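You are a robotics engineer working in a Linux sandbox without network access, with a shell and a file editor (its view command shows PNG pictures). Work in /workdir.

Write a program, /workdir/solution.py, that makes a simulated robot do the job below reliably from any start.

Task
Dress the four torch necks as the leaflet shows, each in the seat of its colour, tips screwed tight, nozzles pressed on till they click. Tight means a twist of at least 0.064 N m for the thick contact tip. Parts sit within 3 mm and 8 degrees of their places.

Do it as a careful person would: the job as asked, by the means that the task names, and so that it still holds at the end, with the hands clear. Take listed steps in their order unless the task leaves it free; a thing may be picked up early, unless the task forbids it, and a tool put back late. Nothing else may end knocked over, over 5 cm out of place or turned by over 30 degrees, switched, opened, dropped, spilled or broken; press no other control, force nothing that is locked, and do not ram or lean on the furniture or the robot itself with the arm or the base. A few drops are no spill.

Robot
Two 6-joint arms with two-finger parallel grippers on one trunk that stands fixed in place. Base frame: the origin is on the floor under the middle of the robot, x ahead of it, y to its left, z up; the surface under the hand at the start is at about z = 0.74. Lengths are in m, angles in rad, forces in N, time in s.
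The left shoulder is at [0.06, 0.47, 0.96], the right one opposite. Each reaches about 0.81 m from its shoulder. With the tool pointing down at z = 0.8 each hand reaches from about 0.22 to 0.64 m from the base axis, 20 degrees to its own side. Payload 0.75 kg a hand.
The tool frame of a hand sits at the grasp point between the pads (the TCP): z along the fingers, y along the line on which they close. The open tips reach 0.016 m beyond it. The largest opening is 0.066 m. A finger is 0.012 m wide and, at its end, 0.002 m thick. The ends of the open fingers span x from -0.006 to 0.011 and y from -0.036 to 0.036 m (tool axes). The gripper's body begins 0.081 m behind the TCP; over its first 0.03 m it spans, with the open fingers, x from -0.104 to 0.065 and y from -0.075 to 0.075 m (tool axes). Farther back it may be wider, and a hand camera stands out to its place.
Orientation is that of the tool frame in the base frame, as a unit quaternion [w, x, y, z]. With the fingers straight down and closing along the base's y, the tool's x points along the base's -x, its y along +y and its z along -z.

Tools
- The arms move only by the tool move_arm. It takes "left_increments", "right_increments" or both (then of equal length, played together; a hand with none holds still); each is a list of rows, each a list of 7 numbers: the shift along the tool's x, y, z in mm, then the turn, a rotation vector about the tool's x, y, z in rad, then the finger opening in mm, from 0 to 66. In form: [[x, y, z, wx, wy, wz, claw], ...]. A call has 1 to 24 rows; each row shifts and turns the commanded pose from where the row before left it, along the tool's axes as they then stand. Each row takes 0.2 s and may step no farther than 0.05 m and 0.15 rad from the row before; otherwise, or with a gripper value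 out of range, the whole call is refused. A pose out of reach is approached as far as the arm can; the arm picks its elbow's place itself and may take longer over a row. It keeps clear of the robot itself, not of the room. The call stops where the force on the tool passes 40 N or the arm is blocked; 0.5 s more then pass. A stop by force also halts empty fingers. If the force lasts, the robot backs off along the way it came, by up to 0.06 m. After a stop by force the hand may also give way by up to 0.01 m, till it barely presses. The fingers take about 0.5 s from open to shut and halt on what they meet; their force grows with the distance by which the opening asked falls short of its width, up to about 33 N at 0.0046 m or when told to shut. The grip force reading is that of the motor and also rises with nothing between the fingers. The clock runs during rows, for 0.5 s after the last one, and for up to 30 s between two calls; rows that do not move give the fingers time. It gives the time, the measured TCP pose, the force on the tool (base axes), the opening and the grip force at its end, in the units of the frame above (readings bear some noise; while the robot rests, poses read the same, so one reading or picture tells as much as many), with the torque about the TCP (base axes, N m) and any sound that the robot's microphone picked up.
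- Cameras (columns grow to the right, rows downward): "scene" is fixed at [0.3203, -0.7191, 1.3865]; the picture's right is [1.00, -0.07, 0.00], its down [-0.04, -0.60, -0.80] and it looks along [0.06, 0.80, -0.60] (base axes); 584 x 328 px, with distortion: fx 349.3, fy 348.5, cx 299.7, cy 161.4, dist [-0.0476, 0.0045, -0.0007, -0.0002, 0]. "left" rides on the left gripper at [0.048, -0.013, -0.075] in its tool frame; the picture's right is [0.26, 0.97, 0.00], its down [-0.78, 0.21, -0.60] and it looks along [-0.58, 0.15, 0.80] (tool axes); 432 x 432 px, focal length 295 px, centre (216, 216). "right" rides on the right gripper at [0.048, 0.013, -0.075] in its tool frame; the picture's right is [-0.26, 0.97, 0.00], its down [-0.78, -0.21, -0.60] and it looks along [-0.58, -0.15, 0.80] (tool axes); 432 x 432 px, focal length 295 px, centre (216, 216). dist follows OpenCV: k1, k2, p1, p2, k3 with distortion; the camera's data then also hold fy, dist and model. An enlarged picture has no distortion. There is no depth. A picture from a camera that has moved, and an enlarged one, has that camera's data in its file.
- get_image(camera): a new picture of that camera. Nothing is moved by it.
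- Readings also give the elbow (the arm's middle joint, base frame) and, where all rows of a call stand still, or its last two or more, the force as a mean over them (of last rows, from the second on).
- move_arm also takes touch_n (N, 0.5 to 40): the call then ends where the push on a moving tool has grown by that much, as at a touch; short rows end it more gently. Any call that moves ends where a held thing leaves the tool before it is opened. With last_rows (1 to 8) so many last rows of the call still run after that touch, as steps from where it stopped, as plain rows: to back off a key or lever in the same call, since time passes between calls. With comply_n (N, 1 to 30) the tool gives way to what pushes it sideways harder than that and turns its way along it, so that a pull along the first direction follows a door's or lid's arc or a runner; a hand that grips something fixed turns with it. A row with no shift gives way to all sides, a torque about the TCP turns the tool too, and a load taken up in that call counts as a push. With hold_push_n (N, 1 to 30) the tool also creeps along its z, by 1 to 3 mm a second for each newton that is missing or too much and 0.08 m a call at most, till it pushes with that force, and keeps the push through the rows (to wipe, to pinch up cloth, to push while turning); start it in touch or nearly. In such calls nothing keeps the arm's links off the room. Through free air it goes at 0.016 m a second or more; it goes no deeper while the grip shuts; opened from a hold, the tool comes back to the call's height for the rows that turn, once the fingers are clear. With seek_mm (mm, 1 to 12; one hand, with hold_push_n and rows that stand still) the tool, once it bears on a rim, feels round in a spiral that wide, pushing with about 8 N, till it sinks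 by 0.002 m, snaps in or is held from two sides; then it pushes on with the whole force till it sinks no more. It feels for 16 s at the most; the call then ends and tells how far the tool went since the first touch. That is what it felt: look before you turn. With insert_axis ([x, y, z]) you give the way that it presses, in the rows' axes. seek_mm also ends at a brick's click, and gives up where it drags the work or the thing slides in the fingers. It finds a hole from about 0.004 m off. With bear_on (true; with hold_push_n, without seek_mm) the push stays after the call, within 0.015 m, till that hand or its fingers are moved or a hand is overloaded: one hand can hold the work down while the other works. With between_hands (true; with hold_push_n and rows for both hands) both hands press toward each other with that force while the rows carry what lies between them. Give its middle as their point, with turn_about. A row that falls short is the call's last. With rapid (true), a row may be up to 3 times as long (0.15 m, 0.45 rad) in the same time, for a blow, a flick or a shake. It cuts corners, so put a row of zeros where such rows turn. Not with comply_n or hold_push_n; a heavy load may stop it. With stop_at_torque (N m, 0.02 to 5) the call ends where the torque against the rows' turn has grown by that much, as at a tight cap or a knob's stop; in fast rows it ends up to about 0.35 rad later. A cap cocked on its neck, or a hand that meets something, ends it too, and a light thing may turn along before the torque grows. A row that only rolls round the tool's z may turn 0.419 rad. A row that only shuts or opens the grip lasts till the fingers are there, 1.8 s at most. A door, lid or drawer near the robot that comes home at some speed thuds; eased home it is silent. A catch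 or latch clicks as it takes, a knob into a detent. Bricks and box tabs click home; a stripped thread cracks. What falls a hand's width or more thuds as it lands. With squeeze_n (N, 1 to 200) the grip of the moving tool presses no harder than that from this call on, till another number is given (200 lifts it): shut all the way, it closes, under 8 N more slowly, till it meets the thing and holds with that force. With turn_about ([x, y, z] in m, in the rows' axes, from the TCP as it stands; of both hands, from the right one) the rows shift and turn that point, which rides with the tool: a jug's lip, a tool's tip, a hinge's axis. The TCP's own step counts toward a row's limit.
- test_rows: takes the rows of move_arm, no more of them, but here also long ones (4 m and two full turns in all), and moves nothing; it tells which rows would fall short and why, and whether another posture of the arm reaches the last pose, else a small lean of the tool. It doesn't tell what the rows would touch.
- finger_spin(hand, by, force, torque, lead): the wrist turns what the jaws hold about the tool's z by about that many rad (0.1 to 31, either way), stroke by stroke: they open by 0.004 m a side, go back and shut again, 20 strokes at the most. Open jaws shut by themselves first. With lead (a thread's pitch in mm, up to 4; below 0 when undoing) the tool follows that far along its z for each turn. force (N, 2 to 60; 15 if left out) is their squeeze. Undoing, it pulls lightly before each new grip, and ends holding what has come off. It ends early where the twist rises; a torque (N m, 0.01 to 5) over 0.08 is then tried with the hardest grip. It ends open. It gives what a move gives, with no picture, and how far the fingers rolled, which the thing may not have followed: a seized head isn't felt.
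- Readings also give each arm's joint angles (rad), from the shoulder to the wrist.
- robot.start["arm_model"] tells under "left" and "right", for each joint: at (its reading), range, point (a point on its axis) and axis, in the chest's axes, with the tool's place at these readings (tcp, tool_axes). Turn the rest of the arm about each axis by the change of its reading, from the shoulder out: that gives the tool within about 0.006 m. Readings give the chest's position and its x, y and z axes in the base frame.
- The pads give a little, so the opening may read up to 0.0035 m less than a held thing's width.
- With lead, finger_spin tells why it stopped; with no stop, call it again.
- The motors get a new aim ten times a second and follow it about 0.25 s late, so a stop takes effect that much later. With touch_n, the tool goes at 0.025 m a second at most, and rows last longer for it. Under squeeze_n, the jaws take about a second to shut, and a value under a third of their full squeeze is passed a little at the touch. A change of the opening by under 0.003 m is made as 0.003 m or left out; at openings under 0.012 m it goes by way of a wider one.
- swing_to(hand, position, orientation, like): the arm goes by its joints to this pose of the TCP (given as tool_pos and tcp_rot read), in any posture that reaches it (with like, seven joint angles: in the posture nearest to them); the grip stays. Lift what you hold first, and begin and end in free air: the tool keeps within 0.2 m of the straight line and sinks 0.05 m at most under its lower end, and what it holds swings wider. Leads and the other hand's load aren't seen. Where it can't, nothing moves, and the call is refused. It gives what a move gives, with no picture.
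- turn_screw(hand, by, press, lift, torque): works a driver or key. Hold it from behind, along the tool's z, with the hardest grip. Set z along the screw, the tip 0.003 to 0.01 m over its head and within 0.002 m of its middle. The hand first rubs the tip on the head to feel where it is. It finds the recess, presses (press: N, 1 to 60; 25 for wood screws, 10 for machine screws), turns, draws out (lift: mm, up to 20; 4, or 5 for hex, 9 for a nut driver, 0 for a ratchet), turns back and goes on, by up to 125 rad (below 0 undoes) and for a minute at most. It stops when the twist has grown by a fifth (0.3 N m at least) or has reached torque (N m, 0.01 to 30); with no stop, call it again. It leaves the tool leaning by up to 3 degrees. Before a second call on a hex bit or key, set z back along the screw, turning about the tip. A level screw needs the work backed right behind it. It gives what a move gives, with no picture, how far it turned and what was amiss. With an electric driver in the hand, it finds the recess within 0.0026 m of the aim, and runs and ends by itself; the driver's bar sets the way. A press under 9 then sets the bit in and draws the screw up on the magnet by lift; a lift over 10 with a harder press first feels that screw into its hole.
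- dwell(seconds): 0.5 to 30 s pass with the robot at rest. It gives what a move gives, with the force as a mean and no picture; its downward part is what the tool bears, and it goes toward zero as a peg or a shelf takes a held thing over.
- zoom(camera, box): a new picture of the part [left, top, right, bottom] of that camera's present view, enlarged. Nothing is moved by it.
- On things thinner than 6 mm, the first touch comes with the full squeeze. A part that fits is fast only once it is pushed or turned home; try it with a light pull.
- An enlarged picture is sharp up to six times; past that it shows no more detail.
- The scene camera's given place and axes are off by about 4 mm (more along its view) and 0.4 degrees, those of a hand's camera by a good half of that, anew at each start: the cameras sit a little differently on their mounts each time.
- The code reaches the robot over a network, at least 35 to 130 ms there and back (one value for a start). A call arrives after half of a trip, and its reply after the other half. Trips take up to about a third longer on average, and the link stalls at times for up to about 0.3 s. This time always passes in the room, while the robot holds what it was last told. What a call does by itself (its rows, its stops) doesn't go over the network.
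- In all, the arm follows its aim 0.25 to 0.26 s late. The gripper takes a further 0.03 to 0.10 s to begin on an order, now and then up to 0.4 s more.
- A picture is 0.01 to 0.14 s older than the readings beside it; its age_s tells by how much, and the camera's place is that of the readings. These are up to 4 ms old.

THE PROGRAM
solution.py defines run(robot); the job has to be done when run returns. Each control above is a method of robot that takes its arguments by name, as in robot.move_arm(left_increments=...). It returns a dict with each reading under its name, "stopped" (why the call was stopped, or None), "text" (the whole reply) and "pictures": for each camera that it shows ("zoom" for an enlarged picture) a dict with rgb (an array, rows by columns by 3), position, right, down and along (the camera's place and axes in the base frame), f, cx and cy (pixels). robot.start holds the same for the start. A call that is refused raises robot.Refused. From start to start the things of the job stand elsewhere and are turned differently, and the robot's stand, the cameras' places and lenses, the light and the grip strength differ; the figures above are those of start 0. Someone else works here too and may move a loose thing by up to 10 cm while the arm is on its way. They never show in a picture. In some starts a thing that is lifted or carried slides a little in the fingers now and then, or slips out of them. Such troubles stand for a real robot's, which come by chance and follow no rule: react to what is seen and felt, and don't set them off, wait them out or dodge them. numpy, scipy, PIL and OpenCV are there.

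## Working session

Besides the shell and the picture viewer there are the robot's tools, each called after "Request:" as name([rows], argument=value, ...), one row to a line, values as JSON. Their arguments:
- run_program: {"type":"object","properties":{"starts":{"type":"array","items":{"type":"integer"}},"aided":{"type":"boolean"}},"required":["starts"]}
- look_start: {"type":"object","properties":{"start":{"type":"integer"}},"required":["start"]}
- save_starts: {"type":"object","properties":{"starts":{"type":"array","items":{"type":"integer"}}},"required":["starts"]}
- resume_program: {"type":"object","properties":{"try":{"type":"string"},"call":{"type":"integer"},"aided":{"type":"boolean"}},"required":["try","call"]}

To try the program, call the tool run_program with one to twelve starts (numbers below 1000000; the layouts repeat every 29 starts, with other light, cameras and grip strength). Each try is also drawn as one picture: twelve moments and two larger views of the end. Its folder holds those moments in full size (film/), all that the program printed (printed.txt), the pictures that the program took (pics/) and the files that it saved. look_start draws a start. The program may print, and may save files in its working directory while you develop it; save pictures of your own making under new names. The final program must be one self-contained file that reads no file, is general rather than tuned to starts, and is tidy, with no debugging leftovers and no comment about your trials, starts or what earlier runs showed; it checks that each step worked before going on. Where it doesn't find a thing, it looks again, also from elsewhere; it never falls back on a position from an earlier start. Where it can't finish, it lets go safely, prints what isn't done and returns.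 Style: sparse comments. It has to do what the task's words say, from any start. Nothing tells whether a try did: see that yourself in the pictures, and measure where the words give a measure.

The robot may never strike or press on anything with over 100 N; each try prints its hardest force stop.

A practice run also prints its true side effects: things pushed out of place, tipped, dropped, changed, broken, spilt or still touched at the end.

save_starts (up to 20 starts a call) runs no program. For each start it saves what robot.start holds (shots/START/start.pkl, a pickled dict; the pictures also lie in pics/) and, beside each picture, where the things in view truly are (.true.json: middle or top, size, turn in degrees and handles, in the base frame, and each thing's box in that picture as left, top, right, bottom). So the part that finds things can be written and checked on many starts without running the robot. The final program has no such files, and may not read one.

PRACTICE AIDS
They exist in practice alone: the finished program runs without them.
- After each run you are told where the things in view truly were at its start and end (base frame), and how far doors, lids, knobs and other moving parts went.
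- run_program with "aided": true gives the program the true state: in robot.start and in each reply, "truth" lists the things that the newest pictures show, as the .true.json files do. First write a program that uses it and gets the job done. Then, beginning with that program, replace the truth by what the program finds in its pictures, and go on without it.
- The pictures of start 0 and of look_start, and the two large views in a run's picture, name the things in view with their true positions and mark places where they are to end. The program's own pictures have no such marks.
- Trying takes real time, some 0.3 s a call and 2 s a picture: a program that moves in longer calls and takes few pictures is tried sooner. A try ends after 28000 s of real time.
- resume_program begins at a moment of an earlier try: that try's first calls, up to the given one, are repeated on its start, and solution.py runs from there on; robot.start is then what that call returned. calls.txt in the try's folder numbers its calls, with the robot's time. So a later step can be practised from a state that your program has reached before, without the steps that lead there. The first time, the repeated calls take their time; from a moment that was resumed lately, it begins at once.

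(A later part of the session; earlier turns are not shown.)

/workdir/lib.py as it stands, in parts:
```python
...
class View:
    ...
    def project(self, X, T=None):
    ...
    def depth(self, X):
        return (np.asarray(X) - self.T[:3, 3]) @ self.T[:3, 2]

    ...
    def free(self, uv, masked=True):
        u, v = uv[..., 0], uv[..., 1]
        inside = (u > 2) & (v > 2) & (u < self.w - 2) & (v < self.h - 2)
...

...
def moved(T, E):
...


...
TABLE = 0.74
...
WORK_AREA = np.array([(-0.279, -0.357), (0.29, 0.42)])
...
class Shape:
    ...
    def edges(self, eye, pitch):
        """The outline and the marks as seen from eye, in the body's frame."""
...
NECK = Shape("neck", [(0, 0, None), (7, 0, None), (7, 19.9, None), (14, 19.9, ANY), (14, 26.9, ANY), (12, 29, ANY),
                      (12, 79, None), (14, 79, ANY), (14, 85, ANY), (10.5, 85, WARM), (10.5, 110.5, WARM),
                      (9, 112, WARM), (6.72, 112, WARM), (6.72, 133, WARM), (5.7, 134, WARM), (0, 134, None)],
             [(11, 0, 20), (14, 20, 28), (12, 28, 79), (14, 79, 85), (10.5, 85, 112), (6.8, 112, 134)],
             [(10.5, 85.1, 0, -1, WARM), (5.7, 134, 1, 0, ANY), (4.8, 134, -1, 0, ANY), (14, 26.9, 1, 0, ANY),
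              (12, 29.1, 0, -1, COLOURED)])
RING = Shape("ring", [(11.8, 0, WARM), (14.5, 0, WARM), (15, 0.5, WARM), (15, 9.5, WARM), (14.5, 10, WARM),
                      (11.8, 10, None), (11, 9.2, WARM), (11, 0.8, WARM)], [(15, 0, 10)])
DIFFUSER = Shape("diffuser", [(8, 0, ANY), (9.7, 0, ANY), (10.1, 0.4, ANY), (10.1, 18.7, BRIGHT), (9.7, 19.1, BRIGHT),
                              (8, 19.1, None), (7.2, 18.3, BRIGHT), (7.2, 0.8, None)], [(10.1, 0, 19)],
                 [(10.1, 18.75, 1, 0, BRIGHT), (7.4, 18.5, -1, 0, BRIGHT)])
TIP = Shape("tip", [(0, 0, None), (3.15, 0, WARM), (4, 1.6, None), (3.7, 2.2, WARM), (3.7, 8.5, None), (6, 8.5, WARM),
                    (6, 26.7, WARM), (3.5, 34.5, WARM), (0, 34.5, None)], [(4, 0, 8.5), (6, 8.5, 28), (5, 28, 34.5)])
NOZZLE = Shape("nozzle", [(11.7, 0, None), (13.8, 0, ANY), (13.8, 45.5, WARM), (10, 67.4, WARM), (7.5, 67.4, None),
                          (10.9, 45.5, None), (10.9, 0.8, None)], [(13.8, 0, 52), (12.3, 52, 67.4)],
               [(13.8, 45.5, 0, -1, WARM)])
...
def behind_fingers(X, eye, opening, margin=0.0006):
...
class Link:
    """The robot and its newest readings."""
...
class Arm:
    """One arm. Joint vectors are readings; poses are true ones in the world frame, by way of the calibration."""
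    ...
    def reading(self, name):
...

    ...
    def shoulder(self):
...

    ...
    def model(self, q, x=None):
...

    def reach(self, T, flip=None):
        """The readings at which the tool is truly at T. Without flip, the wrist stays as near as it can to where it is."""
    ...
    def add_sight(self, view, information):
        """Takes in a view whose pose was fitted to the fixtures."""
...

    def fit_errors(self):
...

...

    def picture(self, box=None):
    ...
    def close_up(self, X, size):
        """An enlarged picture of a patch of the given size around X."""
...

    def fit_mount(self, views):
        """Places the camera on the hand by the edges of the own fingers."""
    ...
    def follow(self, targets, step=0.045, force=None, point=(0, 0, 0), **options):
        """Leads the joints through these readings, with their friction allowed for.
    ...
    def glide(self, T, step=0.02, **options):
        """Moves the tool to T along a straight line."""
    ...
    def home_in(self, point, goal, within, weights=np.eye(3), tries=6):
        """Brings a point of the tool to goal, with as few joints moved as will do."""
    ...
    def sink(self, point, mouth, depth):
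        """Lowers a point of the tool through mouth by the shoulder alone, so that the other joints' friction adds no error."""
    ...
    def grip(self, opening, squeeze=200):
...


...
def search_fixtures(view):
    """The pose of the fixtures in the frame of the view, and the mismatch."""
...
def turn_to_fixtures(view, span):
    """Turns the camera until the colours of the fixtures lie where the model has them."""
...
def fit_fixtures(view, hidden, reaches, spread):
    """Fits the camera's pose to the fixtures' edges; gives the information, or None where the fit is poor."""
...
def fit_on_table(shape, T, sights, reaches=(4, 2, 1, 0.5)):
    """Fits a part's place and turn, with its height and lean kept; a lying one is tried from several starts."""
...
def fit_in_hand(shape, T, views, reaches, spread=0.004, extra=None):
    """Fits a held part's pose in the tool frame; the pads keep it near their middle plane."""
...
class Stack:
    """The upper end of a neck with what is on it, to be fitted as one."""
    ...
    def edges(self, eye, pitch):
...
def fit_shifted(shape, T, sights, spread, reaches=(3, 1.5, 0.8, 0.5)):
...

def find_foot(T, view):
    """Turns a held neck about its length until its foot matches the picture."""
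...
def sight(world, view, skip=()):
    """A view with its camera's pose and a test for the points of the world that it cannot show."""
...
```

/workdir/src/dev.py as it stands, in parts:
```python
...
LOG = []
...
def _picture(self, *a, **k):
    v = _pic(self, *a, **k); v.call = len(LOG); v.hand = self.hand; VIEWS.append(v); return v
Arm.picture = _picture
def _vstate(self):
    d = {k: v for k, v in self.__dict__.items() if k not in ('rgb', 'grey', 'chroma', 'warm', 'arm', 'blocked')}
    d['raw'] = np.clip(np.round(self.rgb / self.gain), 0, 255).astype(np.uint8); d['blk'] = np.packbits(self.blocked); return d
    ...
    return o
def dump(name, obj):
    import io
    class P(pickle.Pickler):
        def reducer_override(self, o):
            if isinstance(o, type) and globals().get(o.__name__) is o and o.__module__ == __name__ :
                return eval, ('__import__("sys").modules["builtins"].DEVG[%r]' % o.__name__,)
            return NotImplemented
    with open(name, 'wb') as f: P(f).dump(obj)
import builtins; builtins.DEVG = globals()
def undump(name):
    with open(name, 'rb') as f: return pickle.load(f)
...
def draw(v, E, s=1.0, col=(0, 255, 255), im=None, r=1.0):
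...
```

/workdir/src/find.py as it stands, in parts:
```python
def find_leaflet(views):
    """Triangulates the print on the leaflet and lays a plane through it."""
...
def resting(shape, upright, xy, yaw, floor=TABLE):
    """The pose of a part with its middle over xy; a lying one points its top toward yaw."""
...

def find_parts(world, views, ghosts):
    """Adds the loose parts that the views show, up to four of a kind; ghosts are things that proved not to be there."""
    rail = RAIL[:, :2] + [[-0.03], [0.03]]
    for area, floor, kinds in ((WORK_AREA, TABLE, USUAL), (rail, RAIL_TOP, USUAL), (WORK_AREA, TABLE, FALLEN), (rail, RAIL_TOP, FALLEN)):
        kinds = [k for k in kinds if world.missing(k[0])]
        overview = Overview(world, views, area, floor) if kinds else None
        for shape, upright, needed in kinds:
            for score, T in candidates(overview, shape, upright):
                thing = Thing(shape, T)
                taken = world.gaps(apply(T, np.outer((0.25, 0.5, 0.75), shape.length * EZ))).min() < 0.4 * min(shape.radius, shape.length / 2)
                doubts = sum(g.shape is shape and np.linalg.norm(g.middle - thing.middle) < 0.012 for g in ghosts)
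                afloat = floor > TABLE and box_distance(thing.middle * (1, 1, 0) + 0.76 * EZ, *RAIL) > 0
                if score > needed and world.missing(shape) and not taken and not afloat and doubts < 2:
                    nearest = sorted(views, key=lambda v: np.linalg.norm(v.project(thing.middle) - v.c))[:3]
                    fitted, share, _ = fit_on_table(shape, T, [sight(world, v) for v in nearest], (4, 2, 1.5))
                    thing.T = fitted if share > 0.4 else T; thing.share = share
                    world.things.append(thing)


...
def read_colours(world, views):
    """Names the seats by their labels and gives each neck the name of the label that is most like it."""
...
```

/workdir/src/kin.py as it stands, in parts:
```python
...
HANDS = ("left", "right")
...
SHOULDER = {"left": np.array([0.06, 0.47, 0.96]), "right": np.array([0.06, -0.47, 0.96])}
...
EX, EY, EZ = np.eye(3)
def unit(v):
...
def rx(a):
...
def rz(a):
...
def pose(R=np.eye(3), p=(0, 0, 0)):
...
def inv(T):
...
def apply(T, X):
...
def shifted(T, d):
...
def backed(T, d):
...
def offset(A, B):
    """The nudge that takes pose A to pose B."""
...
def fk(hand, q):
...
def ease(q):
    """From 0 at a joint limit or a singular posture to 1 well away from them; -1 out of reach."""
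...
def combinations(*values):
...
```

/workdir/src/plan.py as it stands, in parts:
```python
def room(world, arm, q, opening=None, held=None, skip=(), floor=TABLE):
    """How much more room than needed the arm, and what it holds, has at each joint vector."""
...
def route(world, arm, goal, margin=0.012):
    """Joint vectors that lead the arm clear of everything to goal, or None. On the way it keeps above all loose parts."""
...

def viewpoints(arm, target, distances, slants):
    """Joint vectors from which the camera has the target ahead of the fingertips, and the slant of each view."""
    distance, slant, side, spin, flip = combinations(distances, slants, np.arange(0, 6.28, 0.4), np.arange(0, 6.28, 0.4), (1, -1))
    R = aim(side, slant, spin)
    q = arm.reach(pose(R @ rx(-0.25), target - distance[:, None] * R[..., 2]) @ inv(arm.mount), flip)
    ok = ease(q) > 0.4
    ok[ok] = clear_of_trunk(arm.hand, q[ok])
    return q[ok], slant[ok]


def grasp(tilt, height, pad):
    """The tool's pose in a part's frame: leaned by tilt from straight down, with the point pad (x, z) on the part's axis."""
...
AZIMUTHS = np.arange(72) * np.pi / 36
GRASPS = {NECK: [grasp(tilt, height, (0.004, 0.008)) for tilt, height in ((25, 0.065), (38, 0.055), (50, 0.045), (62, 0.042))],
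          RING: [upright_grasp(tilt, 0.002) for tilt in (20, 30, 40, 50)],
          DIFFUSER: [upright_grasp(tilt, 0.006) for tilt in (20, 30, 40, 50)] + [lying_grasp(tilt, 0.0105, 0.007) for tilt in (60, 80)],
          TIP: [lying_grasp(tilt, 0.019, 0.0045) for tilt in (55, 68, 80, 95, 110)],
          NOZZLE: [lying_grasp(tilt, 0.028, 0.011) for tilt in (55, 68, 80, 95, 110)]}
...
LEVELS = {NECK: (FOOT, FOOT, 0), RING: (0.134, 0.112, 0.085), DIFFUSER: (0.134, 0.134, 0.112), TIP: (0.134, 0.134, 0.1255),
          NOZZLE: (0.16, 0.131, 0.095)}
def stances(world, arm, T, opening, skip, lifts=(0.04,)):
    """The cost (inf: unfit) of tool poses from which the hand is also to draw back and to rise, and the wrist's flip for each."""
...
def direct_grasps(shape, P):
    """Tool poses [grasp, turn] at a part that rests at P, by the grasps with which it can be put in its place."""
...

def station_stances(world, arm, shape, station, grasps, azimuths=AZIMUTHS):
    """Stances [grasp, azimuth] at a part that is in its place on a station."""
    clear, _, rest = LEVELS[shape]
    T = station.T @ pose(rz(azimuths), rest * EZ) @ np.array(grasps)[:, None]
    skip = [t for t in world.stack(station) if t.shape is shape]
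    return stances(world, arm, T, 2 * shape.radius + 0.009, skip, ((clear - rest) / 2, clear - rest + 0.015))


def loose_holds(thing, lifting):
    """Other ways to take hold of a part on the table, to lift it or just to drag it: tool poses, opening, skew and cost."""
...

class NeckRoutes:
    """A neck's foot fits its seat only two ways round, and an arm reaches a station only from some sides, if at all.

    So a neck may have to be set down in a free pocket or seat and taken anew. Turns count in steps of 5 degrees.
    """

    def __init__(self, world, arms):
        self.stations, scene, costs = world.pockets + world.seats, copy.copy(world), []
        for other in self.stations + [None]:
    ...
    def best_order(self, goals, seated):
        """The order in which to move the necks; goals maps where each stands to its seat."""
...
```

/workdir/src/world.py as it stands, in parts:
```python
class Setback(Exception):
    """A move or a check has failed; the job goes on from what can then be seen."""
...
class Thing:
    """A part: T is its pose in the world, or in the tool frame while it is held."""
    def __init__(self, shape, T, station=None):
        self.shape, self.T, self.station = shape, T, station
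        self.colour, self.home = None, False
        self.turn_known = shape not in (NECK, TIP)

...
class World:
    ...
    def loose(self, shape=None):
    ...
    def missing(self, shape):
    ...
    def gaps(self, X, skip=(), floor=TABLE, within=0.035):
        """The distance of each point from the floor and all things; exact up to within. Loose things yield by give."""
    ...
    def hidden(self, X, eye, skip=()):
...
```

View /workdir/v/a.png

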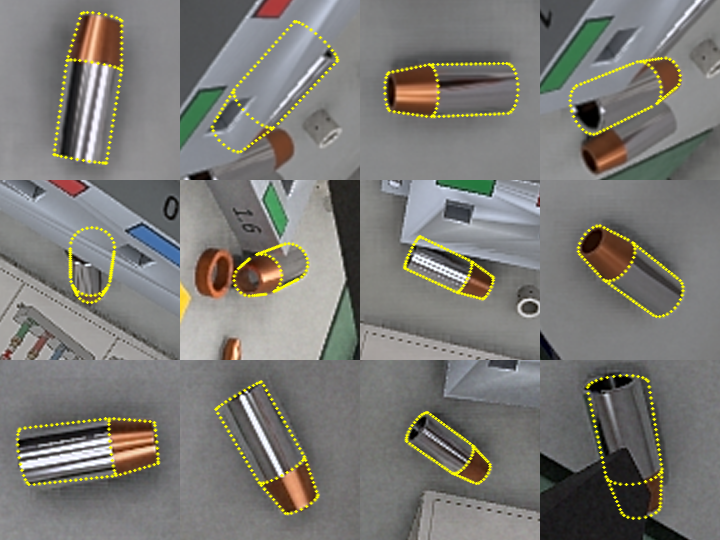

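```bash
cd /workdir && python - <<'E'
s=open('src/find.py').read()
s=s.replace('''                    nearest = sorted(views, key=lambda v: np.linalg.norm(v.project(thing.middle) - v.c))[:3]
                    fitted, share, _ = fit_on_table(shape, T, [sight(world, v) for v in nearest], (4, 2, 1.5))
                    thing.T = fitted if share > 0.4 else T; thing.share = share
''','''                    best = sorted(views, key=lambda v: -clearness(world, v, thing))[:3]
                    fitted, share, _ = fit_on_table(shape, T, [sight(world, v) for v in best], (4, 2, 1.5))
                    thing.T = fitted if share > 0.4 else T
''')
s=s.replace('''def find_parts(''','''def clearness(world, view, thing):
    X, eye = apply(thing.T, thing.shape.shell[::5]), view.T[:3, 3]
    seen = view.free(view.project(X)) & (view.depth(X) > 0.05) & ~world.hidden(X, eye)
    return seen.mean() ** 2 / np.linalg.norm(thing.middle - eye)


def find_parts(''')
open('src/find.py','w').write(s)
s=open('src/plan.py').read()
s=s.replace('''def viewpoints(''','''def widest(world, arm, poses, flip, openings, skip):
    """The widest of these openings that leaves the fingers room at all the poses."""
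    q = arm.reach(np.array(poses), flip)
    return max(openings, key=lambda o: min(room(world, arm, q, o, None, skip, TABLE - 0.001).min(), 0.0015) + 1e-3 * o)


def viewpoints(''')
s=s.replace('''def station_stances(''','''def taking_costs(world, arms, thing, P):
    """The cost [arm, grasp] of taking a part from the table, were it to rest at P."""
    T = direct_grasps(thing.shape, P)
    return np.array([stances(world, arm, T, 2 * thing.shape.radius + 0.007, [thing])[0].min(-1) for arm in arms])


def station_stances(''')
s=s.replace('''class NeckRoutes:''','''Hold = collections.namedtuple("Hold", "cost arm T flip opening skew")


def best_hold(world, arms, thing, lifting, noise=np.zeros):
    holds = []
    for T, opening, skew, extra in loose_holds(thing, lifting):
        for arm in arms:
            cost, flip = stances(world, arm, T, opening, [thing])
            k = (cost + extra + noise(len(T))).argmin()
            holds.append(Hold(cost[k] + extra[k], arm, T[k], flip[k], opening, skew))
    return min(holds, key=lambda h: h.cost + noise(1)[0])


def free_spots(world, shape, upright, arms):
    """Resting poses [spot, turn] with room around them, those within easy reach of the arms first."""
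    xy = np.column_stack(combinations(*(np.arange(a + 0.045, b - 0.045, 0.02) for a, b in WORK_AREA.T)))
    X = np.column_stack([xy, np.full(len(xy), TABLE + 0.006)])
    spare = world.gaps(X, floor=0, within=0.1) - (shape.radius if upright else shape.length / 2) - 0.022
    strain = sum(np.abs(np.linalg.norm(xy - arm.shoulder[:2], axis=1) - 0.42) for arm in arms) - 3 * np.minimum(spare, 0.02)
    order = [i for i in np.argsort(strain) if spare[i] > 0]
    return [np.array([resting(shape, upright, xy[i], yaw) for yaw in AZIMUTHS[::4]]) for i in order]


def longest_arc(world, arm, station, G):
    """The longest smooth run of azimuths, clockwise, through which the hand can turn a contact tip."""
    azimuths, best = -np.arange(-72, 73) * np.pi / 36, (0, None, None)
    T = station.T @ pose(rz(azimuths), (LEVELS[TIP][2] + 0.002) * EZ) @ G
    cost, flip = stances(world, arm, T, 0.026, [t for t in world.stack(station) if t.shape is TIP], (0.004,))
    q = arm.reach(T, flip)
    breaks = np.flatnonzero(~(np.abs(np.diff(q, axis=0)).max(1) < 0.3) | (cost[1:] > 0.9) | (cost[:-1] > 0.9))
    for run in np.split(np.arange(len(T)), breaks + 1):
        if len(run) > best[0]:
            best = len(run), azimuths[run], flip[run[0]]
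    return best


class NeckRoutes:''')
open('src/plan.py','w').write(s)
E
sed -i '1i import collections' src/kin.py
cat > src/skills.py <<'E'


class Worker:
    """Moves one arm at a time, looks at things and handles them."""

    def __init__(self, robot):
        link = Link(robot)
        self.arms = [Arm(link, hand) for hand in HANDS]
        self.world = World()
        self.busy, self.stale, self.ghosts = None, False, []
        self.doubt, self.random = 0, np.random.default_rng(0)

    def noise(self, size):
        """Added to costs, so that what has just failed is tried in another way."""
        return 0.4 * self.doubt * self.random.random(size)

    def park(self):
        if self.busy:
            self.travel(self.busy, self.busy.rest)
            self.busy = None

    def travel(self, arm, goal):
        if self.busy is not arm:
            self.park()
            self.busy = arm
        for _ in range(3):
            path = route(self.world, arm, goal)
            if path is None:
                self.withdraw(arm)
                continue
            arm.follow(path)
            if np.abs(arm.q - goal).max() < 0.08:
                return
        raise Setback("the arm does not get there")

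    def withdraw(self, arm):
        """Draws the hand back or up, whichever way has more room."""
        T = arm.T
        moves = [0.045 * EZ] if arm.held else [0.045 * unit(up * EZ - back * T[:3, 2]) for back, up in ((1, 0), (1, 0.5), (1, 2), (0, 1))]
        paths = [arm.reach(shifted(T, np.outer((0.3, 0.6, 1), d)), np.sign(arm.q[4])) for d in moves]
        spaces = [min(room(self.world, arm, q).min(), 0.002) if ease(q).min() > 0 else -1 for q in paths]
        arm.glide(shifted(T, moves[np.argmax(spaces)]) if max(spaces) > -1 else backed(T, 0.03))

    def look(self, arm, target, distances, slants, cost=None, floor=TABLE + 0.03):
        """A picture of target from a viewpoint with room, the steepest unless a cost is given; None if there is none."""
        q, slant = viewpoints(arm, target, distances, slants)
        if not len(q):
            return None
        costs = cost(q) if cost else slant + 0.1 * np.abs(q - arm.q).max(1) + 0.2 * (q[:, 4] * arm.q[4] < 0)
        q = q[np.argsort(costs + self.noise(len(q)))[:600]]
        for batch in np.array_split(q, len(q) // 40 + 1):
            ok = room(self.world, arm, batch, 0.066, floor=floor) > 0.015
            if ok.any():
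                self.travel(arm, batch[ok.argmax()])
                return arm.picture()
        return None

    def nearer_arm(self, X):
        return min(self.arms, key=lambda arm: np.linalg.norm(arm.shoulder - X))

    def lose(self, thing):
        self.world.things.remove(thing)
        self.ghosts.append(thing)
        self.stale = True
        raise Setback(f"the {thing} is not where it was seen")

    def refit(self, thing, views):
        """Places a part anew by close pictures; for a contact tip this also tells which way it points."""
        shape, sights = thing.shape, [sight(self.world, v, [thing]) for v in views]
        if thing.station:
            T, share, _ = fit_shifted(shape, thing.T, sights, [0.0015, 0.0015, 0.001])
        else:
            starts = [thing.T]
            if not thing.upright and not thing.turn_known:
                starts.append(thing.T @ pose(rx(np.pi), shape.length * EZ))
            T, share, _ = max((fit_on_table(shape, P, sights) for P in starts), key=lambda f: f[1])
        if share < 0.42:
            self.lose(thing)
        thing.T = T

    def inspect(self, thing):
        """Looks at a lying part from near by."""
        arm = self.nearer_arm(thing.middle)
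        arm.claw = 66.0

        def cost(q):
            eyes = (arm.model(q) @ arm.mount)[:, :3, 3]
            rays = unit(eyes - thing.middle)
            blocked = self.world.gaps(np.linspace(thing.middle + 0.02 * rays, eyes, 12), [thing], 0).min(0) < 0.012
            return np.abs(rays @ thing.T[:3, 2]) + 1 - rays[:, 2] + 2 * blocked + 0.1 * np.abs(q - arm.q).max(1)
        view = self.look(arm, thing.middle, (0.2, 0.26), (0.1, 0.35, 0.6, 0.85), cost)
        if view is None:
            raise Setback(f"the {thing} cannot be looked at")
        self.refit(thing, [arm.close_up(thing.middle, thing.shape.length + 0.03)])
        thing.turn_known = True

    def reach_for(self, thing, hold):
        """Brings the open fingers round a part, after a last look at it; gives their pose."""
        arm, G, seen = hold.arm, inv(thing.T) @ hold.T, thing.T
        openings = hold.opening + np.array((0, 0.004, 0.008, 0.02))
        arm.claw = 1e3 * min(widest(self.world, arm, [backed(hold.T, 0.04)], hold.flip, openings, [thing]), 0.066)
        self.travel(arm, arm.reach(backed(hold.T, 0.04), hold.flip))
        self.refit(thing, [arm.picture()])
        T = thing.T @ G
        if np.abs(apply(thing.T, thing.shape.shell) - apply(seen, thing.shape.shell)).max() > 0.005 \
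                and stances(self.world, arm, T, hold.opening, [thing])[0] == np.inf:
            raise Setback(f"the {thing} has moved")
        if hold.opening > 2 * thing.shape.radius:
            arm.grip(widest(self.world, arm, [T, backed(T, 0.02)], hold.flip, openings[:3], [thing]))
        else:
            arm.grip(hold.opening)
        for back, within in ((0.014, 0.001), (0, 0.0012)):
            arm.glide(backed(T, back))
            arm.home_in(PADS, apply(backed(T, back), PADS), within, tries=3)
        return T

    def take(self, thing, hold):
        """Grips a part and lifts it."""
        arm, T = hold.arm, self.reach_for(thing, hold)
        arm.width = arm.grip(0)
        if abs(arm.width - GRIPPED[thing.shape]) > 0.0025:
            self.lose(thing)
        self.world.things.remove(thing)
        squared = pose(rz(hold.skew), T[:3, 3]) @ shifted(thing.T, -T[:3, 3])
        thing.T, thing.station, thing.home, arm.held = inv(T) @ squared, None, False, thing
        arm.glide(shifted(T, 0.04 * EZ))

    def check_hold(self, arm, views):
        thing = arm.held
        T, share, _ = fit_in_hand(thing.shape, thing.T, views, (5, 2.5, 1, 0.5))
        if share > 0.35:
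            thing.T = T
        if thing.shape is NECK:
            close = arm.close_up(apply(arm.T @ thing.T, 0.012 * EZ), 0.05)
            T, share, _ = fit_in_hand(NECK, find_foot(thing.T, close), [views[0], close], (1.5, 0.8, 0.5, 0.4), 0.001, foot_edges)
            if share > 0.35:
                thing.T, thing.turn_known = T, True

    def let_go(self, arm, T, station=None):
        """Opens the hand where it is and draws it back; the part is then taken to be at T."""
        thing, arm.held = arm.held, None
        thing.T, thing.station = T, station
        self.world.things.append(thing)
        openings = arm.width + np.array((0.007, 0.011, 0.015))
        arm.grip(widest(self.world, arm, [arm.T], np.sign(arm.q[4]), openings, self.world.stack(station) if station else [thing]))
        self.withdraw(arm)

    def set_down(self, arm, wanted):
        """Lays the held part on a free spot from which it is easily taken; wanted adds a cost for each [arm, grasp]."""
        thing, shape = arm.held, arm.held.shape
        G, upright = inv(thing.T), abs((arm.T @ thing.T)[2, 2]) > 0.8 and shape in (RING, DIFFUSER)
        G = pose(rz(-np.arctan2(G[1, 2], G[0, 2]))) @ G if not upright else G
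        users = [a for a, costs in zip(self.arms, wanted) if costs.min() < 2]
        best = (np.inf, None, None)
        for n, P in enumerate(free_spots(self.world, shape, upright, users + [arm])[:120]):
            cost, flip = stances(self.world, arm, shifted(P, 0.001 * EZ) @ G, arm.width + 0.009, [])
            for k in np.argsort(cost)[:1 if upright else len(P):2]:
                if cost[k] < min(best[0], 3):
                    later = np.sort((taking_costs(self.world, self.arms, thing, P[k]) + wanted).min(1))
                    best = min(best, (cost[k] + later[0] + 0.2 * min(later[1], 3), P[k], flip[k]), key=lambda b: b[0])
            if best[0] < 0.5 + 0.03 * n:
                break
        if best[1] is None:
            raise Setback(f"there is no free spot for the {thing}")
        T, point = best[1] @ G, apply(thing.T, shape.length / 2 * EZ)
        self.travel(arm, arm.reach(shifted(T, 0.04 * EZ), best[2]))
        arm.glide(shifted(T, 0.008 * EZ))
        arm.sink(point, apply(T, point), 0.001)
        self.let_go(arm, best[1])
        self.refit(thing, [arm.picture()])

    def drag(self, thing, hold):
        """Draws a part that cannot be gripped out of its corner, with the fingertips on it."""
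        arm, start, others = hold.arm, thing.T, np.linspace(0.3, 1, 4)
        shell, options = apply(start, thing.shape.shell), []
        space = min(self.world.gaps(shell, [thing], 0).min() - 0.001, 0.002)
        for length, azimuth in zip(*combinations((0.015, 0.03, 0.06), AZIMUTHS[::6])):
            d = np.outer(others, length * rz(azimuth)[:, 0])
            cost, flip = stances(self.world, arm, shifted(hold.T, d), hold.opening, [thing])
            if cost.max() < np.inf and self.world.gaps(shell + d[:, None], [thing], 0).min() > space:
                thing.T = shifted(start, d[-1])
                later = best_hold(self.world, self.arms, thing, True).cost
                options.append((min(later, 9) + 0.3 * cost.max() + 8 * length + self.noise(1)[0], d[-1]))
        thing.T = start
        if not options:
            raise Setback(f"the {thing} cannot be moved")
        d = min(options, key=lambda o: o[0])[1]
        T, force = self.reach_for(thing, hold), (0 if thing.shape is RING else -4) * EZ
        arm.glide(T, force=force, point=PADS)
        arm.glide(shifted(T, d), 0.003, force=force, point=PADS)
        thing.T = shifted(thing.T, d)
        arm.glide(shifted(T, d + 0.04 * EZ))
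        self.inspect(thing)

    def relocate(self, thing, wanted):
        """Moves a part that lies awkwardly to a better spot, or a step toward it; tells whether there was a way."""
        for self.world.give in (0, 0.007):
            hold = best_hold(self.world, self.arms, thing, True, self.noise)
            other = best_hold(self.world, self.arms, thing, False, self.noise) if hold.cost > 2.5 else hold
            if min(hold.cost, other.cost) < np.inf:
                break
        try:
            if other.cost + 0.7 < hold.cost:
                self.drag(thing, other)
            elif hold.cost < np.inf:
                self.take(thing, hold)
                self.world.give = 0
                self.set_down(hold.arm, wanted)
        finally:
            self.world.give = 0
        return min(hold.cost, other.cost) < np.inf

    def locate(self, station, views):
        """The pose of a station as these views show it."""
        stack = self.world.stack(station)
        if not stack and not station.is_seat:
            return station.T
        sights = [sight(self.world, v, stack) for v in views]
        T, share, _ = fit_shifted(Stack(stack) if stack else Socket, station.T, sights, [0.001, 0.001, 0.0005])
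        return T if share > 0.4 else station.T

    def put(self, arm, station, azimuth, flip):
        """Fits the held part to a station, lets go and checks that it is there."""
        thing = arm.held
        clear, mouth, rest = LEVELS[thing.shape]
        base = station.T

        def at(height):
            return base @ pose(rz(azimuth), height * EZ) @ inv(thing.T)
        self.travel(arm, arm.reach(at(clear + 0.015), flip))
        for miss in SEARCH:
            arm.glide(at(clear + 0.007))
            views = [arm.picture(), arm.close_up(apply(base, clear * EZ), 0.06)]
            azimuth += self.hold_turn(arm, views)
            base = self.locate(station, views)
            arm.glide(at(mouth + 0.005))
            arm.sink(thing.T[:3, 3], apply(base, (*miss, mouth)), 0.005)
            if (inv(base) @ arm.T @ thing.T)[2, 3] < mouth - (0.0012 if thing.shape is TIP else 0.0025):
                break
        else:
            arm.glide(at(clear + 0.015))
            raise Setback(f"the {thing} does not go onto {station}")
        self.push_home(arm, at(rest), station)

    def hold_turn(self, arm, views):
        """Checks the hold; gives the half turn by which the part's frame has changed with that, if any."""
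        before = arm.held.T
        self.check_hold(arm, views)
        return np.pi * (before[:3, 0] @ arm.held.T[:3, 0] < 0)

    def push_home(self, arm, T, station):
        thing, clicks = arm.held, arm.clicks
        point, resting_ = thing.T[:3, 3], T @ thing.T
        if thing.shape is not TIP:
            for force in (0, 8, 14, 20, 26) if thing.shape is NOZZLE else (0, 3, 7):
                arm.glide(T, 0.008, force=-force * EZ, point=point)
                down = apply(arm.T, point)[2] < resting_[2, 3] + 0.0008
                if arm.clicks > clicks if thing.shape is NOZZLE else down:
                    break
            if force > 3:
                arm.glide(arm.T, force=0 * EZ)
        thing.clicked = thing.clicked or arm.clicks > clicks
        self.let_go(arm, resting_, station)
        self.confirm(arm, thing)

    def confirm(self, arm, thing):
        """Checks by pictures that a part is on its station, and how high it sits."""
        station, shape = thing.station, thing.shape
        clear, _, rest = LEVELS[shape]
        views = [arm.picture(), arm.close_up(apply(station.T, (rest + min(shape.length, 0.06) / 2) * EZ), min(shape.length, 0.06) + 0.03)]
        sights = [sight(self.world, v, [thing]) for v in views]
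        starts = [pose(thing.T[:3, :3], apply(station.T, h * EZ)) for h in np.arange(rest, rest + 0.011 if shape is TIP else clear, 0.004)]
        T, share, _ = max((fit_shifted(shape, P, sights, [0.0015, 0.0015, 0.003]) for P in starts), key=lambda f: f[1])
        if share < 0.35:
            self.lose(thing)
        thing.T, thing.proud = T, T[2, 3] - station.T[2, 3] - rest
        thing.home = thing.proud < 0.002 and shape is not TIP and (shape is not NOZZLE or thing.clicked or thing.proud < 0.001)

    def press_again(self, thing):
        """Takes a part that sits too high anew and pushes it down."""
        T = thing.T @ pose(rz(AZIMUTHS)) @ np.array(GRASPS[thing.shape])[:, None]
        station, opening = thing.station, 2 * thing.shape.radius + 0.009
        costs, flips = np.array([stances(self.world, arm, T, opening, [thing], (-thing.proud,)) for arm in self.arms]).swapaxes(0, 1)
        k = cheapest(costs + self.noise(costs.shape))
        arm = self.arms[k[0]]
        T = self.reach_for(thing, Hold(0, arm, T[k[1:]], flips[k], opening, 0))
        arm.width = arm.grip(0)
        self.world.things.remove(thing)
        thing.T, arm.held = inv(T) @ thing.T, thing
        self.push_home(arm, shifted(T, -thing.proud * EZ), station)

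    def screw(self, tip):
        """Turns a contact tip down, stroke by stroke, till it stops and the hardest grip slips on it."""
        station = tip.station
        arcs = [(longest_arc(self.world, arm, station, G), arm, G) for arm in self.arms for G in TWISTS]
        (n, azimuths, flip), arm, G = max(arcs, key=lambda a: min(a[0][0], 28) - 8 * self.noise(1)[0])
        if n < 8:
            raise Setback(f"there is no room to turn the tip on {station}")
        azimuths, point = azimuths[max(n - 28, 0) // 2:][:28], apply(inv(G), 0.019 * EZ)

        def at(azimuth):
            return pose(rz(azimuth), tip.T[:3, 3]) @ G

        def stroke(arc, squeeze, **options):
            arm.follow(arm.reach(at(azimuths[azimuths <= arm_azimuth()][::-1][:0]), flip)) if False else None
        raise NotImplementedError


def cheapest(costs):
    if not np.min(costs) < 50:
        raise Setback("no arm can get at it")
    return np.unravel_index(np.argmin(costs), np.shape(costs))


PADS = np.array((0.003, 0, 0.012))
GRIPPED = {NECK: 0.0232, RING: 0.0283, DIFFUSER: 0.0188, TIP: 0.0108, NOZZLE: 0.0268}
SEARCH = 1e-3 * np.array([(0, 0), (0, 0), (1.2, 0), (-1.2, 0), (0, 1.2), (0, -1.2)])
TWISTS = [grasp(tilt, 0.019, (0.003, 0.005)) for tilt in (80, 70, 90, 60)]
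E
cat > src/job.py <<'E'


class Job(Worker):
    """Finds the bench and the parts, and dresses the necks in the leaflet's order."""

    def __init__(self, robot):
        super().__init__(robot)
        self.routes, self.setbacks, self.views = None, 0, []

    def rise_and_rest(self, arm):
        """The first move, before the bench is known: high over it to the arm's own side."""
        q = arm.q
        while fk(arm.hand, q)[2, 3] < 1.03:
            q[1] -= 0.03
        arm.follow([q, arm.rest])

    def take_sight(self, view, span):
        turn_to_fixtures(view, span)
        information = fit_fixtures(view, self.world.hidden, (10, 6, 4, 2, 2), [0.02] * 3 + [0.2] * 3)
        if information is not None:
            view.arm.add_sight(view, information)
            self.views.append(view)
        return information is not None

    def find_bench(self, arm, guess):
        """Looks for the rail, first where it is guessed to be and then to either side; sets the arm's origin."""
        for aside in (0, -0.12, 0.12, -0.24, 0.24, 0.06, -0.06):
            arm.origin, arm.claw = shifted(guess, aside * EY), 66.0
            view = self.look(arm, np.array((-0.06, 0, 0.76)), (0.34, 0.38), (0.2, 0.4, 0.6, 0.75), floor=0.88)
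            if view:
                arm.grip(0.032)
                arm.fit_mount([view, arm.picture()])
                view.T = arm.model(view.q) @ arm.mount
                F = inv(search_fixtures(view)[0])
                arm.origin, view.T = F @ arm.origin, F @ view.T
                if self.take_sight(view, 0.1):
                    return
        raise Setback("the rail cannot be found")

    def calibrate(self, arm):
        """Looks at the fixtures from many postures, to learn where the hand truly is for given readings."""
        done, views = [arm.q], []

        def cost(q):
            novelty = np.linalg.norm((q[:, None] - np.array(done)) * (2, 2, 1.5, 0.7, 1.2, 0.5), axis=2).min(1)
            return 0.15 * np.abs(q - arm.q).max(1) + 0.5 * np.maximum(np.abs(q[:, 3]) - 1.8, 0) - np.minimum(novelty, 1 if early else 1.8)
        while len(arm.sights) < 12 and len(done) < 20:
            early = len(arm.sights) < 4
            arm.claw = (66.0, 66.0, 36.0)[len(done) % 3]
            ranges = ((0.28, 0.33), (0.2, 0.5, 0.7)) if early else ((0.17, 0.22, 0.28), (0.2, 0.5, 0.75, 0.95))
            view = self.look(arm, np.array((-0.045, 0, 0.76)), *ranges, cost, 0.86 if early else TABLE + 0.03)
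            done.append(arm.q)
            if view:
                views.append(view)
                self.take_sight(view, 0.1 if early else 0.03)
        if len(arm.sights) < 7:
            raise Setback("the fixtures cannot be made out")
        arm.fit_mount(views)
        arm.fit_errors()

    def sweep(self, arm, targets, distances=(0.33,)):
        """Pictures of those of these places on the table that lie on the arm's side."""
        arm.claw, other = 66.0, SHOULDER[HANDS[arm.hand == "left"]]
        X = [np.array((*xy, TABLE)) for xy in targets]
        X = [p for p in X if np.linalg.norm(p - arm.shoulder) < np.linalg.norm(p - apply(arm.origin, other)) + 0.08]
        views = [self.look(arm, p, distances, (0.05, 0.25, 0.45, 0.65, 0.85)) for p in X]
        return [v for v in views if v]

    def get_bearings(self):
        middle = np.mean([arm.T[1, 3] for arm in self.arms]) - 0.04
        guess, arms = pose(p=(-0.5, -middle, 0)), sorted(self.arms, key=lambda arm: abs(arm.shoulder[1] - middle))
        for arm in self.arms:
            self.rise_and_rest(arm)
        for arm in arms:
            self.find_bench(arm, guess)
            self.calibrate(arm)
            self.views += self.sweep(arm, OVERVIEW)
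            guess = arm.base(arm.errors)
        self.world.leaflet = find_leaflet(self.views) or self.world.leaflet
        read_colours(self.world, self.views)
        self.survey(self.views)
        self.views = []

    def survey(self, views=()):
        """Finds the loose parts anew; while some are missing, it looks from other places too."""
        before, views = self.world.loose(), list(views)
        for targets, distances in ((OVERVIEW * (not views), (0.33,)), (CORNERS, (0.24, 0.28))):
            for arm in sorted(self.arms, key=lambda arm: arm is not self.busy):
                views += self.sweep(arm, targets, distances)
            known, self.world.things = self.world.things, [t for t in self.world.things if t.station]
            find_parts(self.world, views, self.ghosts)
            if not any(self.world.missing(shape) for shape in LEVELS):
                break
        for thing in self.world.loose():
            if thing.shape is NECK:
                thing.colour = min({s.colour for s in self.world.seats} - {t.colour for t in self.world.things})
            for old in before:
                if old.shape is thing.shape and old.turn_known and np.linalg.norm(old.middle - thing.middle) < 0.004:
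                    thing.T, thing.turn_known = old.T, True
        self.stale = False

    def holder(self):
        return next((arm for arm in self.arms if arm.held), None)

    def part_on(self, station, shape):
        return next((t for t in self.world.stack(station) if t.shape is shape), None)

    def clear_corners(self):
        """Moves one of the parts that the seated necks would shut in; tells whether there was one."""
        scene = copy.copy(self.world)
        scene.things = self.world.loose() + [Thing(NECK, s.T, s) for s in self.world.seats]
        if self.holder():
            self.set_down(self.holder(), np.zeros((2, 1)))
            return True
        for thing in self.world.loose():
            poses = [thing.T] if thing.turn_known else [thing.T, thing.T @ pose(rx(np.pi), thing.shape.length * EZ)]
            if max(taking_costs(scene, self.arms, thing, P).min() for P in poses) > 1.3 and thing.middle[0] > 0:
                if not thing.turn_known:
                    self.inspect(thing)
                    return True
                if self.relocate(thing, np.zeros((2, 1))):
                    return True
        return False

    def seat_of(self, neck):
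        return next(s for s in self.world.seats if s.colour == neck.colour)

    def next_neck(self):
        """Takes one step toward having the necks in their seats; tells whether there was any to take."""
        arm, necks = self.holder(), [t for t in self.world.things if t.shape is NECK]
        self.routes = routes = self.routes or NeckRoutes(self.world, self.arms)
        taken = [t.station for t in necks if t.station]
        if arm:
            neck = arm.held
            self.check_hold(arm, [arm.picture()])
            if not neck.turn_known:
                raise Setback(f"the foot of the {neck} cannot be made out")
            standing = routes.costs(self.seat_of(neck), taken)[2]
            costs, flips = np.array([station_stances(self.world, arm, NECK, s, [inv(neck.T)]) for s in routes.stations])[:, :, 0].swapaxes(0, 1)
            costs = costs + np.tile(standing, 2) + [[99 * (s in taken) + 0.1 * s.is_seat] for s in routes.stations]
            i, j = cheapest(costs + self.noise(costs.shape))
            self.put(arm, routes.stations[i], AZIMUTHS[j], flips[i, j])
            return True
        for neck in necks:
            if not neck.station:
                return self.fetch(NECK, [np.minimum(routes.costs(self.seat_of(neck), taken)[1].mean(-1) / 5, 5)]) is not None
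            if neck.station is self.seat_of(neck) and not neck.home:
                self.press_again(neck)
                return True
        left = {t.station: t for t in necks if t.station is not self.seat_of(t)}
        if not left:
            return False
        begun = [s for s, t in left.items() if t.turn_known]
        start = (begun or routes.best_order({s: self.seat_of(t) for s, t in left.items()}, [s for s in taken if s not in left])[1])[0]
        neck = left[start]
        held = routes.costs(self.seat_of(neck), [s for s in taken if s is not start])[1]
        turn_ = round(np.arctan2(neck.T[1, 0], neck.T[0, 0]) / AZIMUTHS[1])
        later = held[..., (turn_ - np.arange(72)) % 36] if neck.turn_known else held.mean(-1, keepdims=True)
        costs, flips = np.array([station_stances(self.world, arm, NECK, start, GRASPS[NECK]) for arm in self.arms]).swapaxes(0, 1)
        k = cheapest(costs + later + self.noise(costs.shape))
        T = pose(rz(AZIMUTHS[k[2]]), neck.T[:3, 3]) @ GRASPS[NECK][k[1]]
        self.take(neck, Hold(0, self.arms[k[0]], T, flips[k], 2 * NECK.radius + 0.005, 0))
        return True

    def fetch(self, shape, wanted):
        """Takes a loose part so that it can go to one of the stations; wanted is the cost of that [station, arm, grasp].

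        If no part lies right for that, one is moved instead.
        """
        parts = self.world.loose(shape)
        for thing in parts:
            if not thing.turn_known:
                self.inspect(thing)
        if not parts:
            self.stale = True
            raise Setback(f"a {shape.name} is missing")
        costs = np.array([taking_costs(self.world, self.arms, t, t.T) for t in parts])[:, None] + wanted
        costs += self.noise(costs.shape)
        pairs = np.minimum(costs.min((2, 3)), 6)
        for i, j in sorted(zip(*linear_sum_assignment(pairs)), key=pairs.__getitem__):
            thing = parts[i]
            if pairs[i, j] < 2.5 + self.doubt:
                a, g = cheapest(costs[i, j])
                T, opening = direct_grasps(shape, thing.T)[g], 2 * shape.radius + 0.007
                cost, flip = stances(self.world, self.arms[a], T, opening, [thing])
                k = (cost + self.noise(len(T))).argmin()
                self.take(thing, Hold(0, self.arms[a], T[k], flip[k], opening, 0))
                thing.turn_known = shape is not NECK
                return j
            if self.relocate(thing, wanted[j]):
                return j
        raise Setback(f"no {shape.name} can be got at")

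    def next_part(self, shape, below):
        """Takes one step toward having a part of this kind home on each neck; tells whether there was any to take."""
        arm = self.holder()
        seats = [s for s in self.world.seats if self.part_on(s, below) and not self.part_on(s, shape)]
        if arm:
            self.check_hold(arm, [arm.picture()])
            costs, flips = np.array([station_stances(self.world, arm, shape, s, [inv(arm.held.T)]) for s in seats])[:, :, 0].swapaxes(0, 1)
            costs += self.noise(costs.shape) + [[0.8 * (s is not self.goal)] for s in seats]
            if costs.min() < 5 and self.doubt < 3:
                i, j = cheapest(costs)
                self.put(arm, seats[i], AZIMUTHS[j], flips[i, j])
            else:
                self.set_down(arm, np.zeros((2, 1)))
            return True
        for thing in self.world.things:
            if thing.shape is shape and thing.station and not thing.home:
                (self.screw if shape is TIP else self.press_again)(thing)
                return True
        if seats:
            wanted = [[station_stances(self.world, a, shape, s, GRASPS[shape], AZIMUTHS[::2])[0].min(-1) for a in self.arms] for s in seats]
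            self.goal = seats[self.fetch(shape, np.array(wanted))]
        return bool(seats)

    def recover(self):
        """Frees the hand after a setback."""
        arm = self.busy
        if arm is None:
            return
        if arm.slipped:
            arm.held, self.stale = None, True
        if not arm.held and arm.claw < 30:
            arm.grip(arm.reading("opening") + 0.012)
        if room(self.world, arm, arm.q, held=arm.held) < 0.012:
            self.withdraw(arm)

    def persist(self, step, *args):
        """Repeats a step till there is nothing left to it, with a fresh start after each setback."""
        trouble = None
        for _ in range(60):
            try:
                if trouble:
                    self.recover()
                if self.stale and not self.holder():
                    self.survey()
                if not step(*args):
                    return
                trouble, self.doubt = None, max(self.doubt - 0.5, 0)
            except Setback as setback:
                print("setback:", setback)
                trouble, self.doubt = setback, self.doubt + 1
                if self.doubt > 7:
                    break
        raise Setback(str(trouble or "the work does not get on"))

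    def work(self):
        if not any(self.world.stack(s) for s in self.world.seats):
            self.persist(self.clear_corners)
        self.persist(self.next_neck)
        for below, shape in zip(LEVELS, list(LEVELS)[1:]):
            self.persist(self.next_part, shape, below)
        self.park()


OVERVIEW = [(-0.15, 0.27), (0.12, 0.3), (0.11, 0.02), (-0.15, 0.02), (-0.15, -0.23), (0.12, -0.23)]
CORNERS = [(-0.2, 0.36), (0, 0.35), (0.18, 0.3), (0.08, 0.14), (-0.08, 0.15), (-0.22, 0.12), (-0.22, -0.1), (-0.07, -0.05),
           (0.08, -0.08), (0.18, -0.27), (0, -0.27), (-0.2, -0.29)]


def run(robot):
    job = Job(robot)
    job.get_bearings()
    job.work()
E
sed -i 's/        self.colour, self.home = None, False/        self.colour, self.home, self.clicked, self.proud = None, False, False, 0/' src/world.py
python - <<'E'
s=open('/workdir/src/dev.py').read()
s=s[:s.index("def dump(")]+'''def dump(name, obj):
    class P(pickle.Pickler):
        def reducer_override(self, o):
            if isinstance(o, type) and globals().get(o.__name__) is o and o.__module__ == __name__ :
                return eval, ('__import__("sys").modules["builtins"].DEVG[%r]' % o.__name__,)
            if isinstance(o, Shape):
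                return eval, ('__import__("sys").modules["builtins"].DEVG[%r]' % o.name.upper(),)
            return NotImplemented
    with open(name, 'wb') as f: P(f).dump(obj)
'''+s[s.index("import builtins"):]+'''
import sys, os, traceback
NOTES = None; JOB = None
def note(*a):
    global NOTES
    if JOB is None: return
    if NOTES is None: NOTES = open('notes.txt', 'a')
    print('#%d %.0f' % (len(LOG), JOB.arms[0].link.now['clock']), *a, file=NOTES); NOTES.flush()
def mm(x, d=1): return (np.asarray(x) * 1e3).round(d)
def overlay(tag, shape, T, sights, extra=None):
    if JOB is None: return
    ims = []
    for v, cam, hid in sights[:2]:
        eye = cam[:3, 3]; E = shape.edges(apply(inv(T), eye), 0.002)
        if extra: E = np.vstack([E, extra(apply(inv(T), eye))])
        E = moved(T, E)
        if hid: E = E[~hid(E[:, :3], eye)]
        keep = v.T; v.T = cam; ims.append(draw(v, E, r=0.8)); v.T = keep
    cv2.imwrite('f%04d_%s.jpg' % (len(LOG), tag), np.hstack(ims), [1, 85])
def wrap_fn(name, after):
    f = globals()[name]
    def g(*a, **k):
        r = f(*a, **k); after(sys._getframe(1).f_code.co_name, r, *a, **k); return r
    globals()[name] = g
def _table(who, r, shape, T, sights, *a):
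    if who != 'find_parts':
        note('  table', shape.name, '%.2f/%d' % r[1:], mm(offset(T, r[0])[[0, 1, 5]])); overlay('table%d' % (r[1] * 100), shape, r[0], sights)
def _hand(who, r, shape, T, views, reaches, spread=0, extra=None):
    W = views[0].arm.T @ r[0]
    note('  hand', shape.name, '%.2f/%d' % r[1:], mm(offset(T, r[0])), 'yaw %.1f' % np.degrees(np.arctan2(W[1, 0], W[0, 0])) if extra else '')
    overlay('hand', shape, r[0], [(v, v.arm.mount, lambda X, eye, v=v: behind_fingers(X, eye, v.opening)) for v in views], extra)
BEST = [None]
def _shifted(who, r, shape, T, sights, *a):
    if who == '<genexpr>':
        if BEST[0] is None or BEST[0][0][1] < r[1]: BEST[0] = r, shape, sights
        return
    note('  ' + who, getattr(shape, 'name', 'target'), '%.2f/%d' % r[1:], mm(r[0][:3, 3] - T[:3, 3])); overlay(who, shape, r[0], sights)
wrap_fn('fit_on_table', _table); wrap_fn('fit_in_hand', _hand); wrap_fn('fit_shifted', _shifted)
def wrap_m(cls, name, before=None, after=None):
    f = getattr(cls, name)
    def g(self, *a, **k):
        if before: before(self, *a, **k)
        r = None
        try:
            r = f(self, *a, **k); return r
        finally:
            if after: after(self, r, *a, **k)
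    g.__name__ = name; setattr(cls, name, g)
def deg(x): return np.degrees(x).round().astype(int)
def _hold(h): return '%s cost %.1f tilt %d az %d op %.0f skew %.1f q %s' % (h.arm.hand, h.cost, deg(np.arccos(-h.T[2, 2])), deg(np.arctan2(h.T[1, 2], h.T[0, 2])), h.opening * 1e3, h.skew, deg(h.arm.reach(h.T, h.flip)))
def _confirm(s, r, arm, t):
    if BEST[0]:
        r, shape, sights = BEST[0]; note('  confirm', t, '%.2f/%d' % r[1:], mm(r[0][:3, 3] - t.station.T[:3, 3] - LEVELS[shape][2] * EZ), 'home', t.home); overlay('confirm', shape, r[0], sights)
    BEST[0] = None
def _state(s, *a):
    global JOB
    s.n = len(LOG); dump('state%04d.pkl' % len(LOG), s)
if 'Job' in globals():
    wrap_m(Worker, 'take', lambda s, t, h: note('TAKE', t, mm(t.middle, 0), _hold(h)), lambda s, r, t, h: note('  width', mm(h.arm.width)))
    wrap_m(Worker, 'drag', lambda s, t, h: note('DRAG', t, mm(t.middle, 0), _hold(h)), lambda s, r, t, h: note('  now', mm(t.middle, 0)))
    wrap_m(Worker, 'inspect', lambda s, t: note('INSPECT', t, mm(t.middle, 0)))
    wrap_m(Worker, 'set_down', lambda s, a, w: note('SETDOWN', a.held))
    wrap_m(Worker, 'let_go', lambda s, a, T, st=None: note('  letgo', mm(T[:3, 3], 0), 'err', mm((a.T @ a.held.T)[:3, 3] - T[:3, 3]), 'op', a.reading('opening'), 'clicks', a.clicks))
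    wrap_m(Worker, 'put', lambda s, a, st, az, f: note('PUT', a.held, st, a.hand, 'az', deg(az), 'q', deg(a.reach(st.T @ pose(rz(az), LEVELS[a.held.shape][2] * EZ) @ inv(a.held.T), f))))
    wrap_m(Worker, 'press_again', lambda s, t: note('PRESS', t, t.station))
    wrap_m(Worker, 'screw', lambda s, t: note('SCREW', t.station))
    wrap_m(Worker, 'confirm', None, _confirm)
    wrap_m(Worker, 'travel', None, lambda s, r, a, g: np.abs(a.q - g).max() > 0.08 and note('  travel missed', deg(g), deg(a.q)))
    wrap_m(Arm, 'sink', None, lambda a, r, p, m, d: note('  sink', mm(apply(a.T, p) - m), 'F', a.reading('ft_force'), 'op', a.reading('opening')))
    wrap_m(Arm, 'fit_mount', None, lambda a, r, v: note('mount', a.hand, len(v), r, mm(offset(a.given_mount, a.mount))))
    wrap_m(Job, 'take_sight', lambda s, v, sp: setattr(v, 'T0', v.T), lambda s, r, v, sp: note('  sight', r, '%d/%.2f' % getattr(v, 'quality', (0, 0)), mm([np.linalg.norm(x) for x in np.split(offset(v.T0, v.T), 2)])))
    wrap_m(Job, 'survey', lambda s, *a: a and dump('views.pkl', list(a[0])), lambda s, r, *a: note('SURVEY', [(t.shape.name[0], *mm(t.middle[:2], 0).astype(int).tolist()) for t in s.world.loose()], 'leaflet', mm(s.world.leaflet.T[:2, 3], 0)))
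    wrap_m(Job, 'recover', lambda s: note('RECOVER'))
    for n in ('clear_corners', 'next_neck', 'next_part'): wrap_m(Job, n, _state)
    wrap_m(Job, '__init__', lambda s, r: None, lambda s, r, rb: globals().__setitem__('JOB', s))
    def _sb(self, *a):
        Exception.__init__(self, *a); note('!! SETBACK', *a, '<', *[f.name for f in traceback.extract_stack()[-9:-1] if f.name != 'g'][::-1][:5])
    Setback.__init__ = _sb
def resumed(robot, path):
    global JOB
    JOB = j = undump(path); link = j.arms[0].link; link.robot = robot; link.now = robot.start; LOG[:] = [None] * j.n
    return j
'''
s=s.replace("VIEWS.append(v); return v","return v").replace("if k not in ('rgb', 'grey', 'chroma', 'warm', 'arm', 'blocked')","if k not in ('rgb', 'blocked')")
open('/workdir/src/dev.py','w').write(s)
E
cat > r1.py <<'E'

def run(robot):
    job = Job(robot); job.get_bearings()
    job.persist(job.clear_corners); job.persist(job.next_neck); job.persist(job.next_part, RING, NECK)
    job.park(); print('cpu', time.process_time(), 'calls', len(LOG))
E
./mk r1.py
```

```text
(no output)
```

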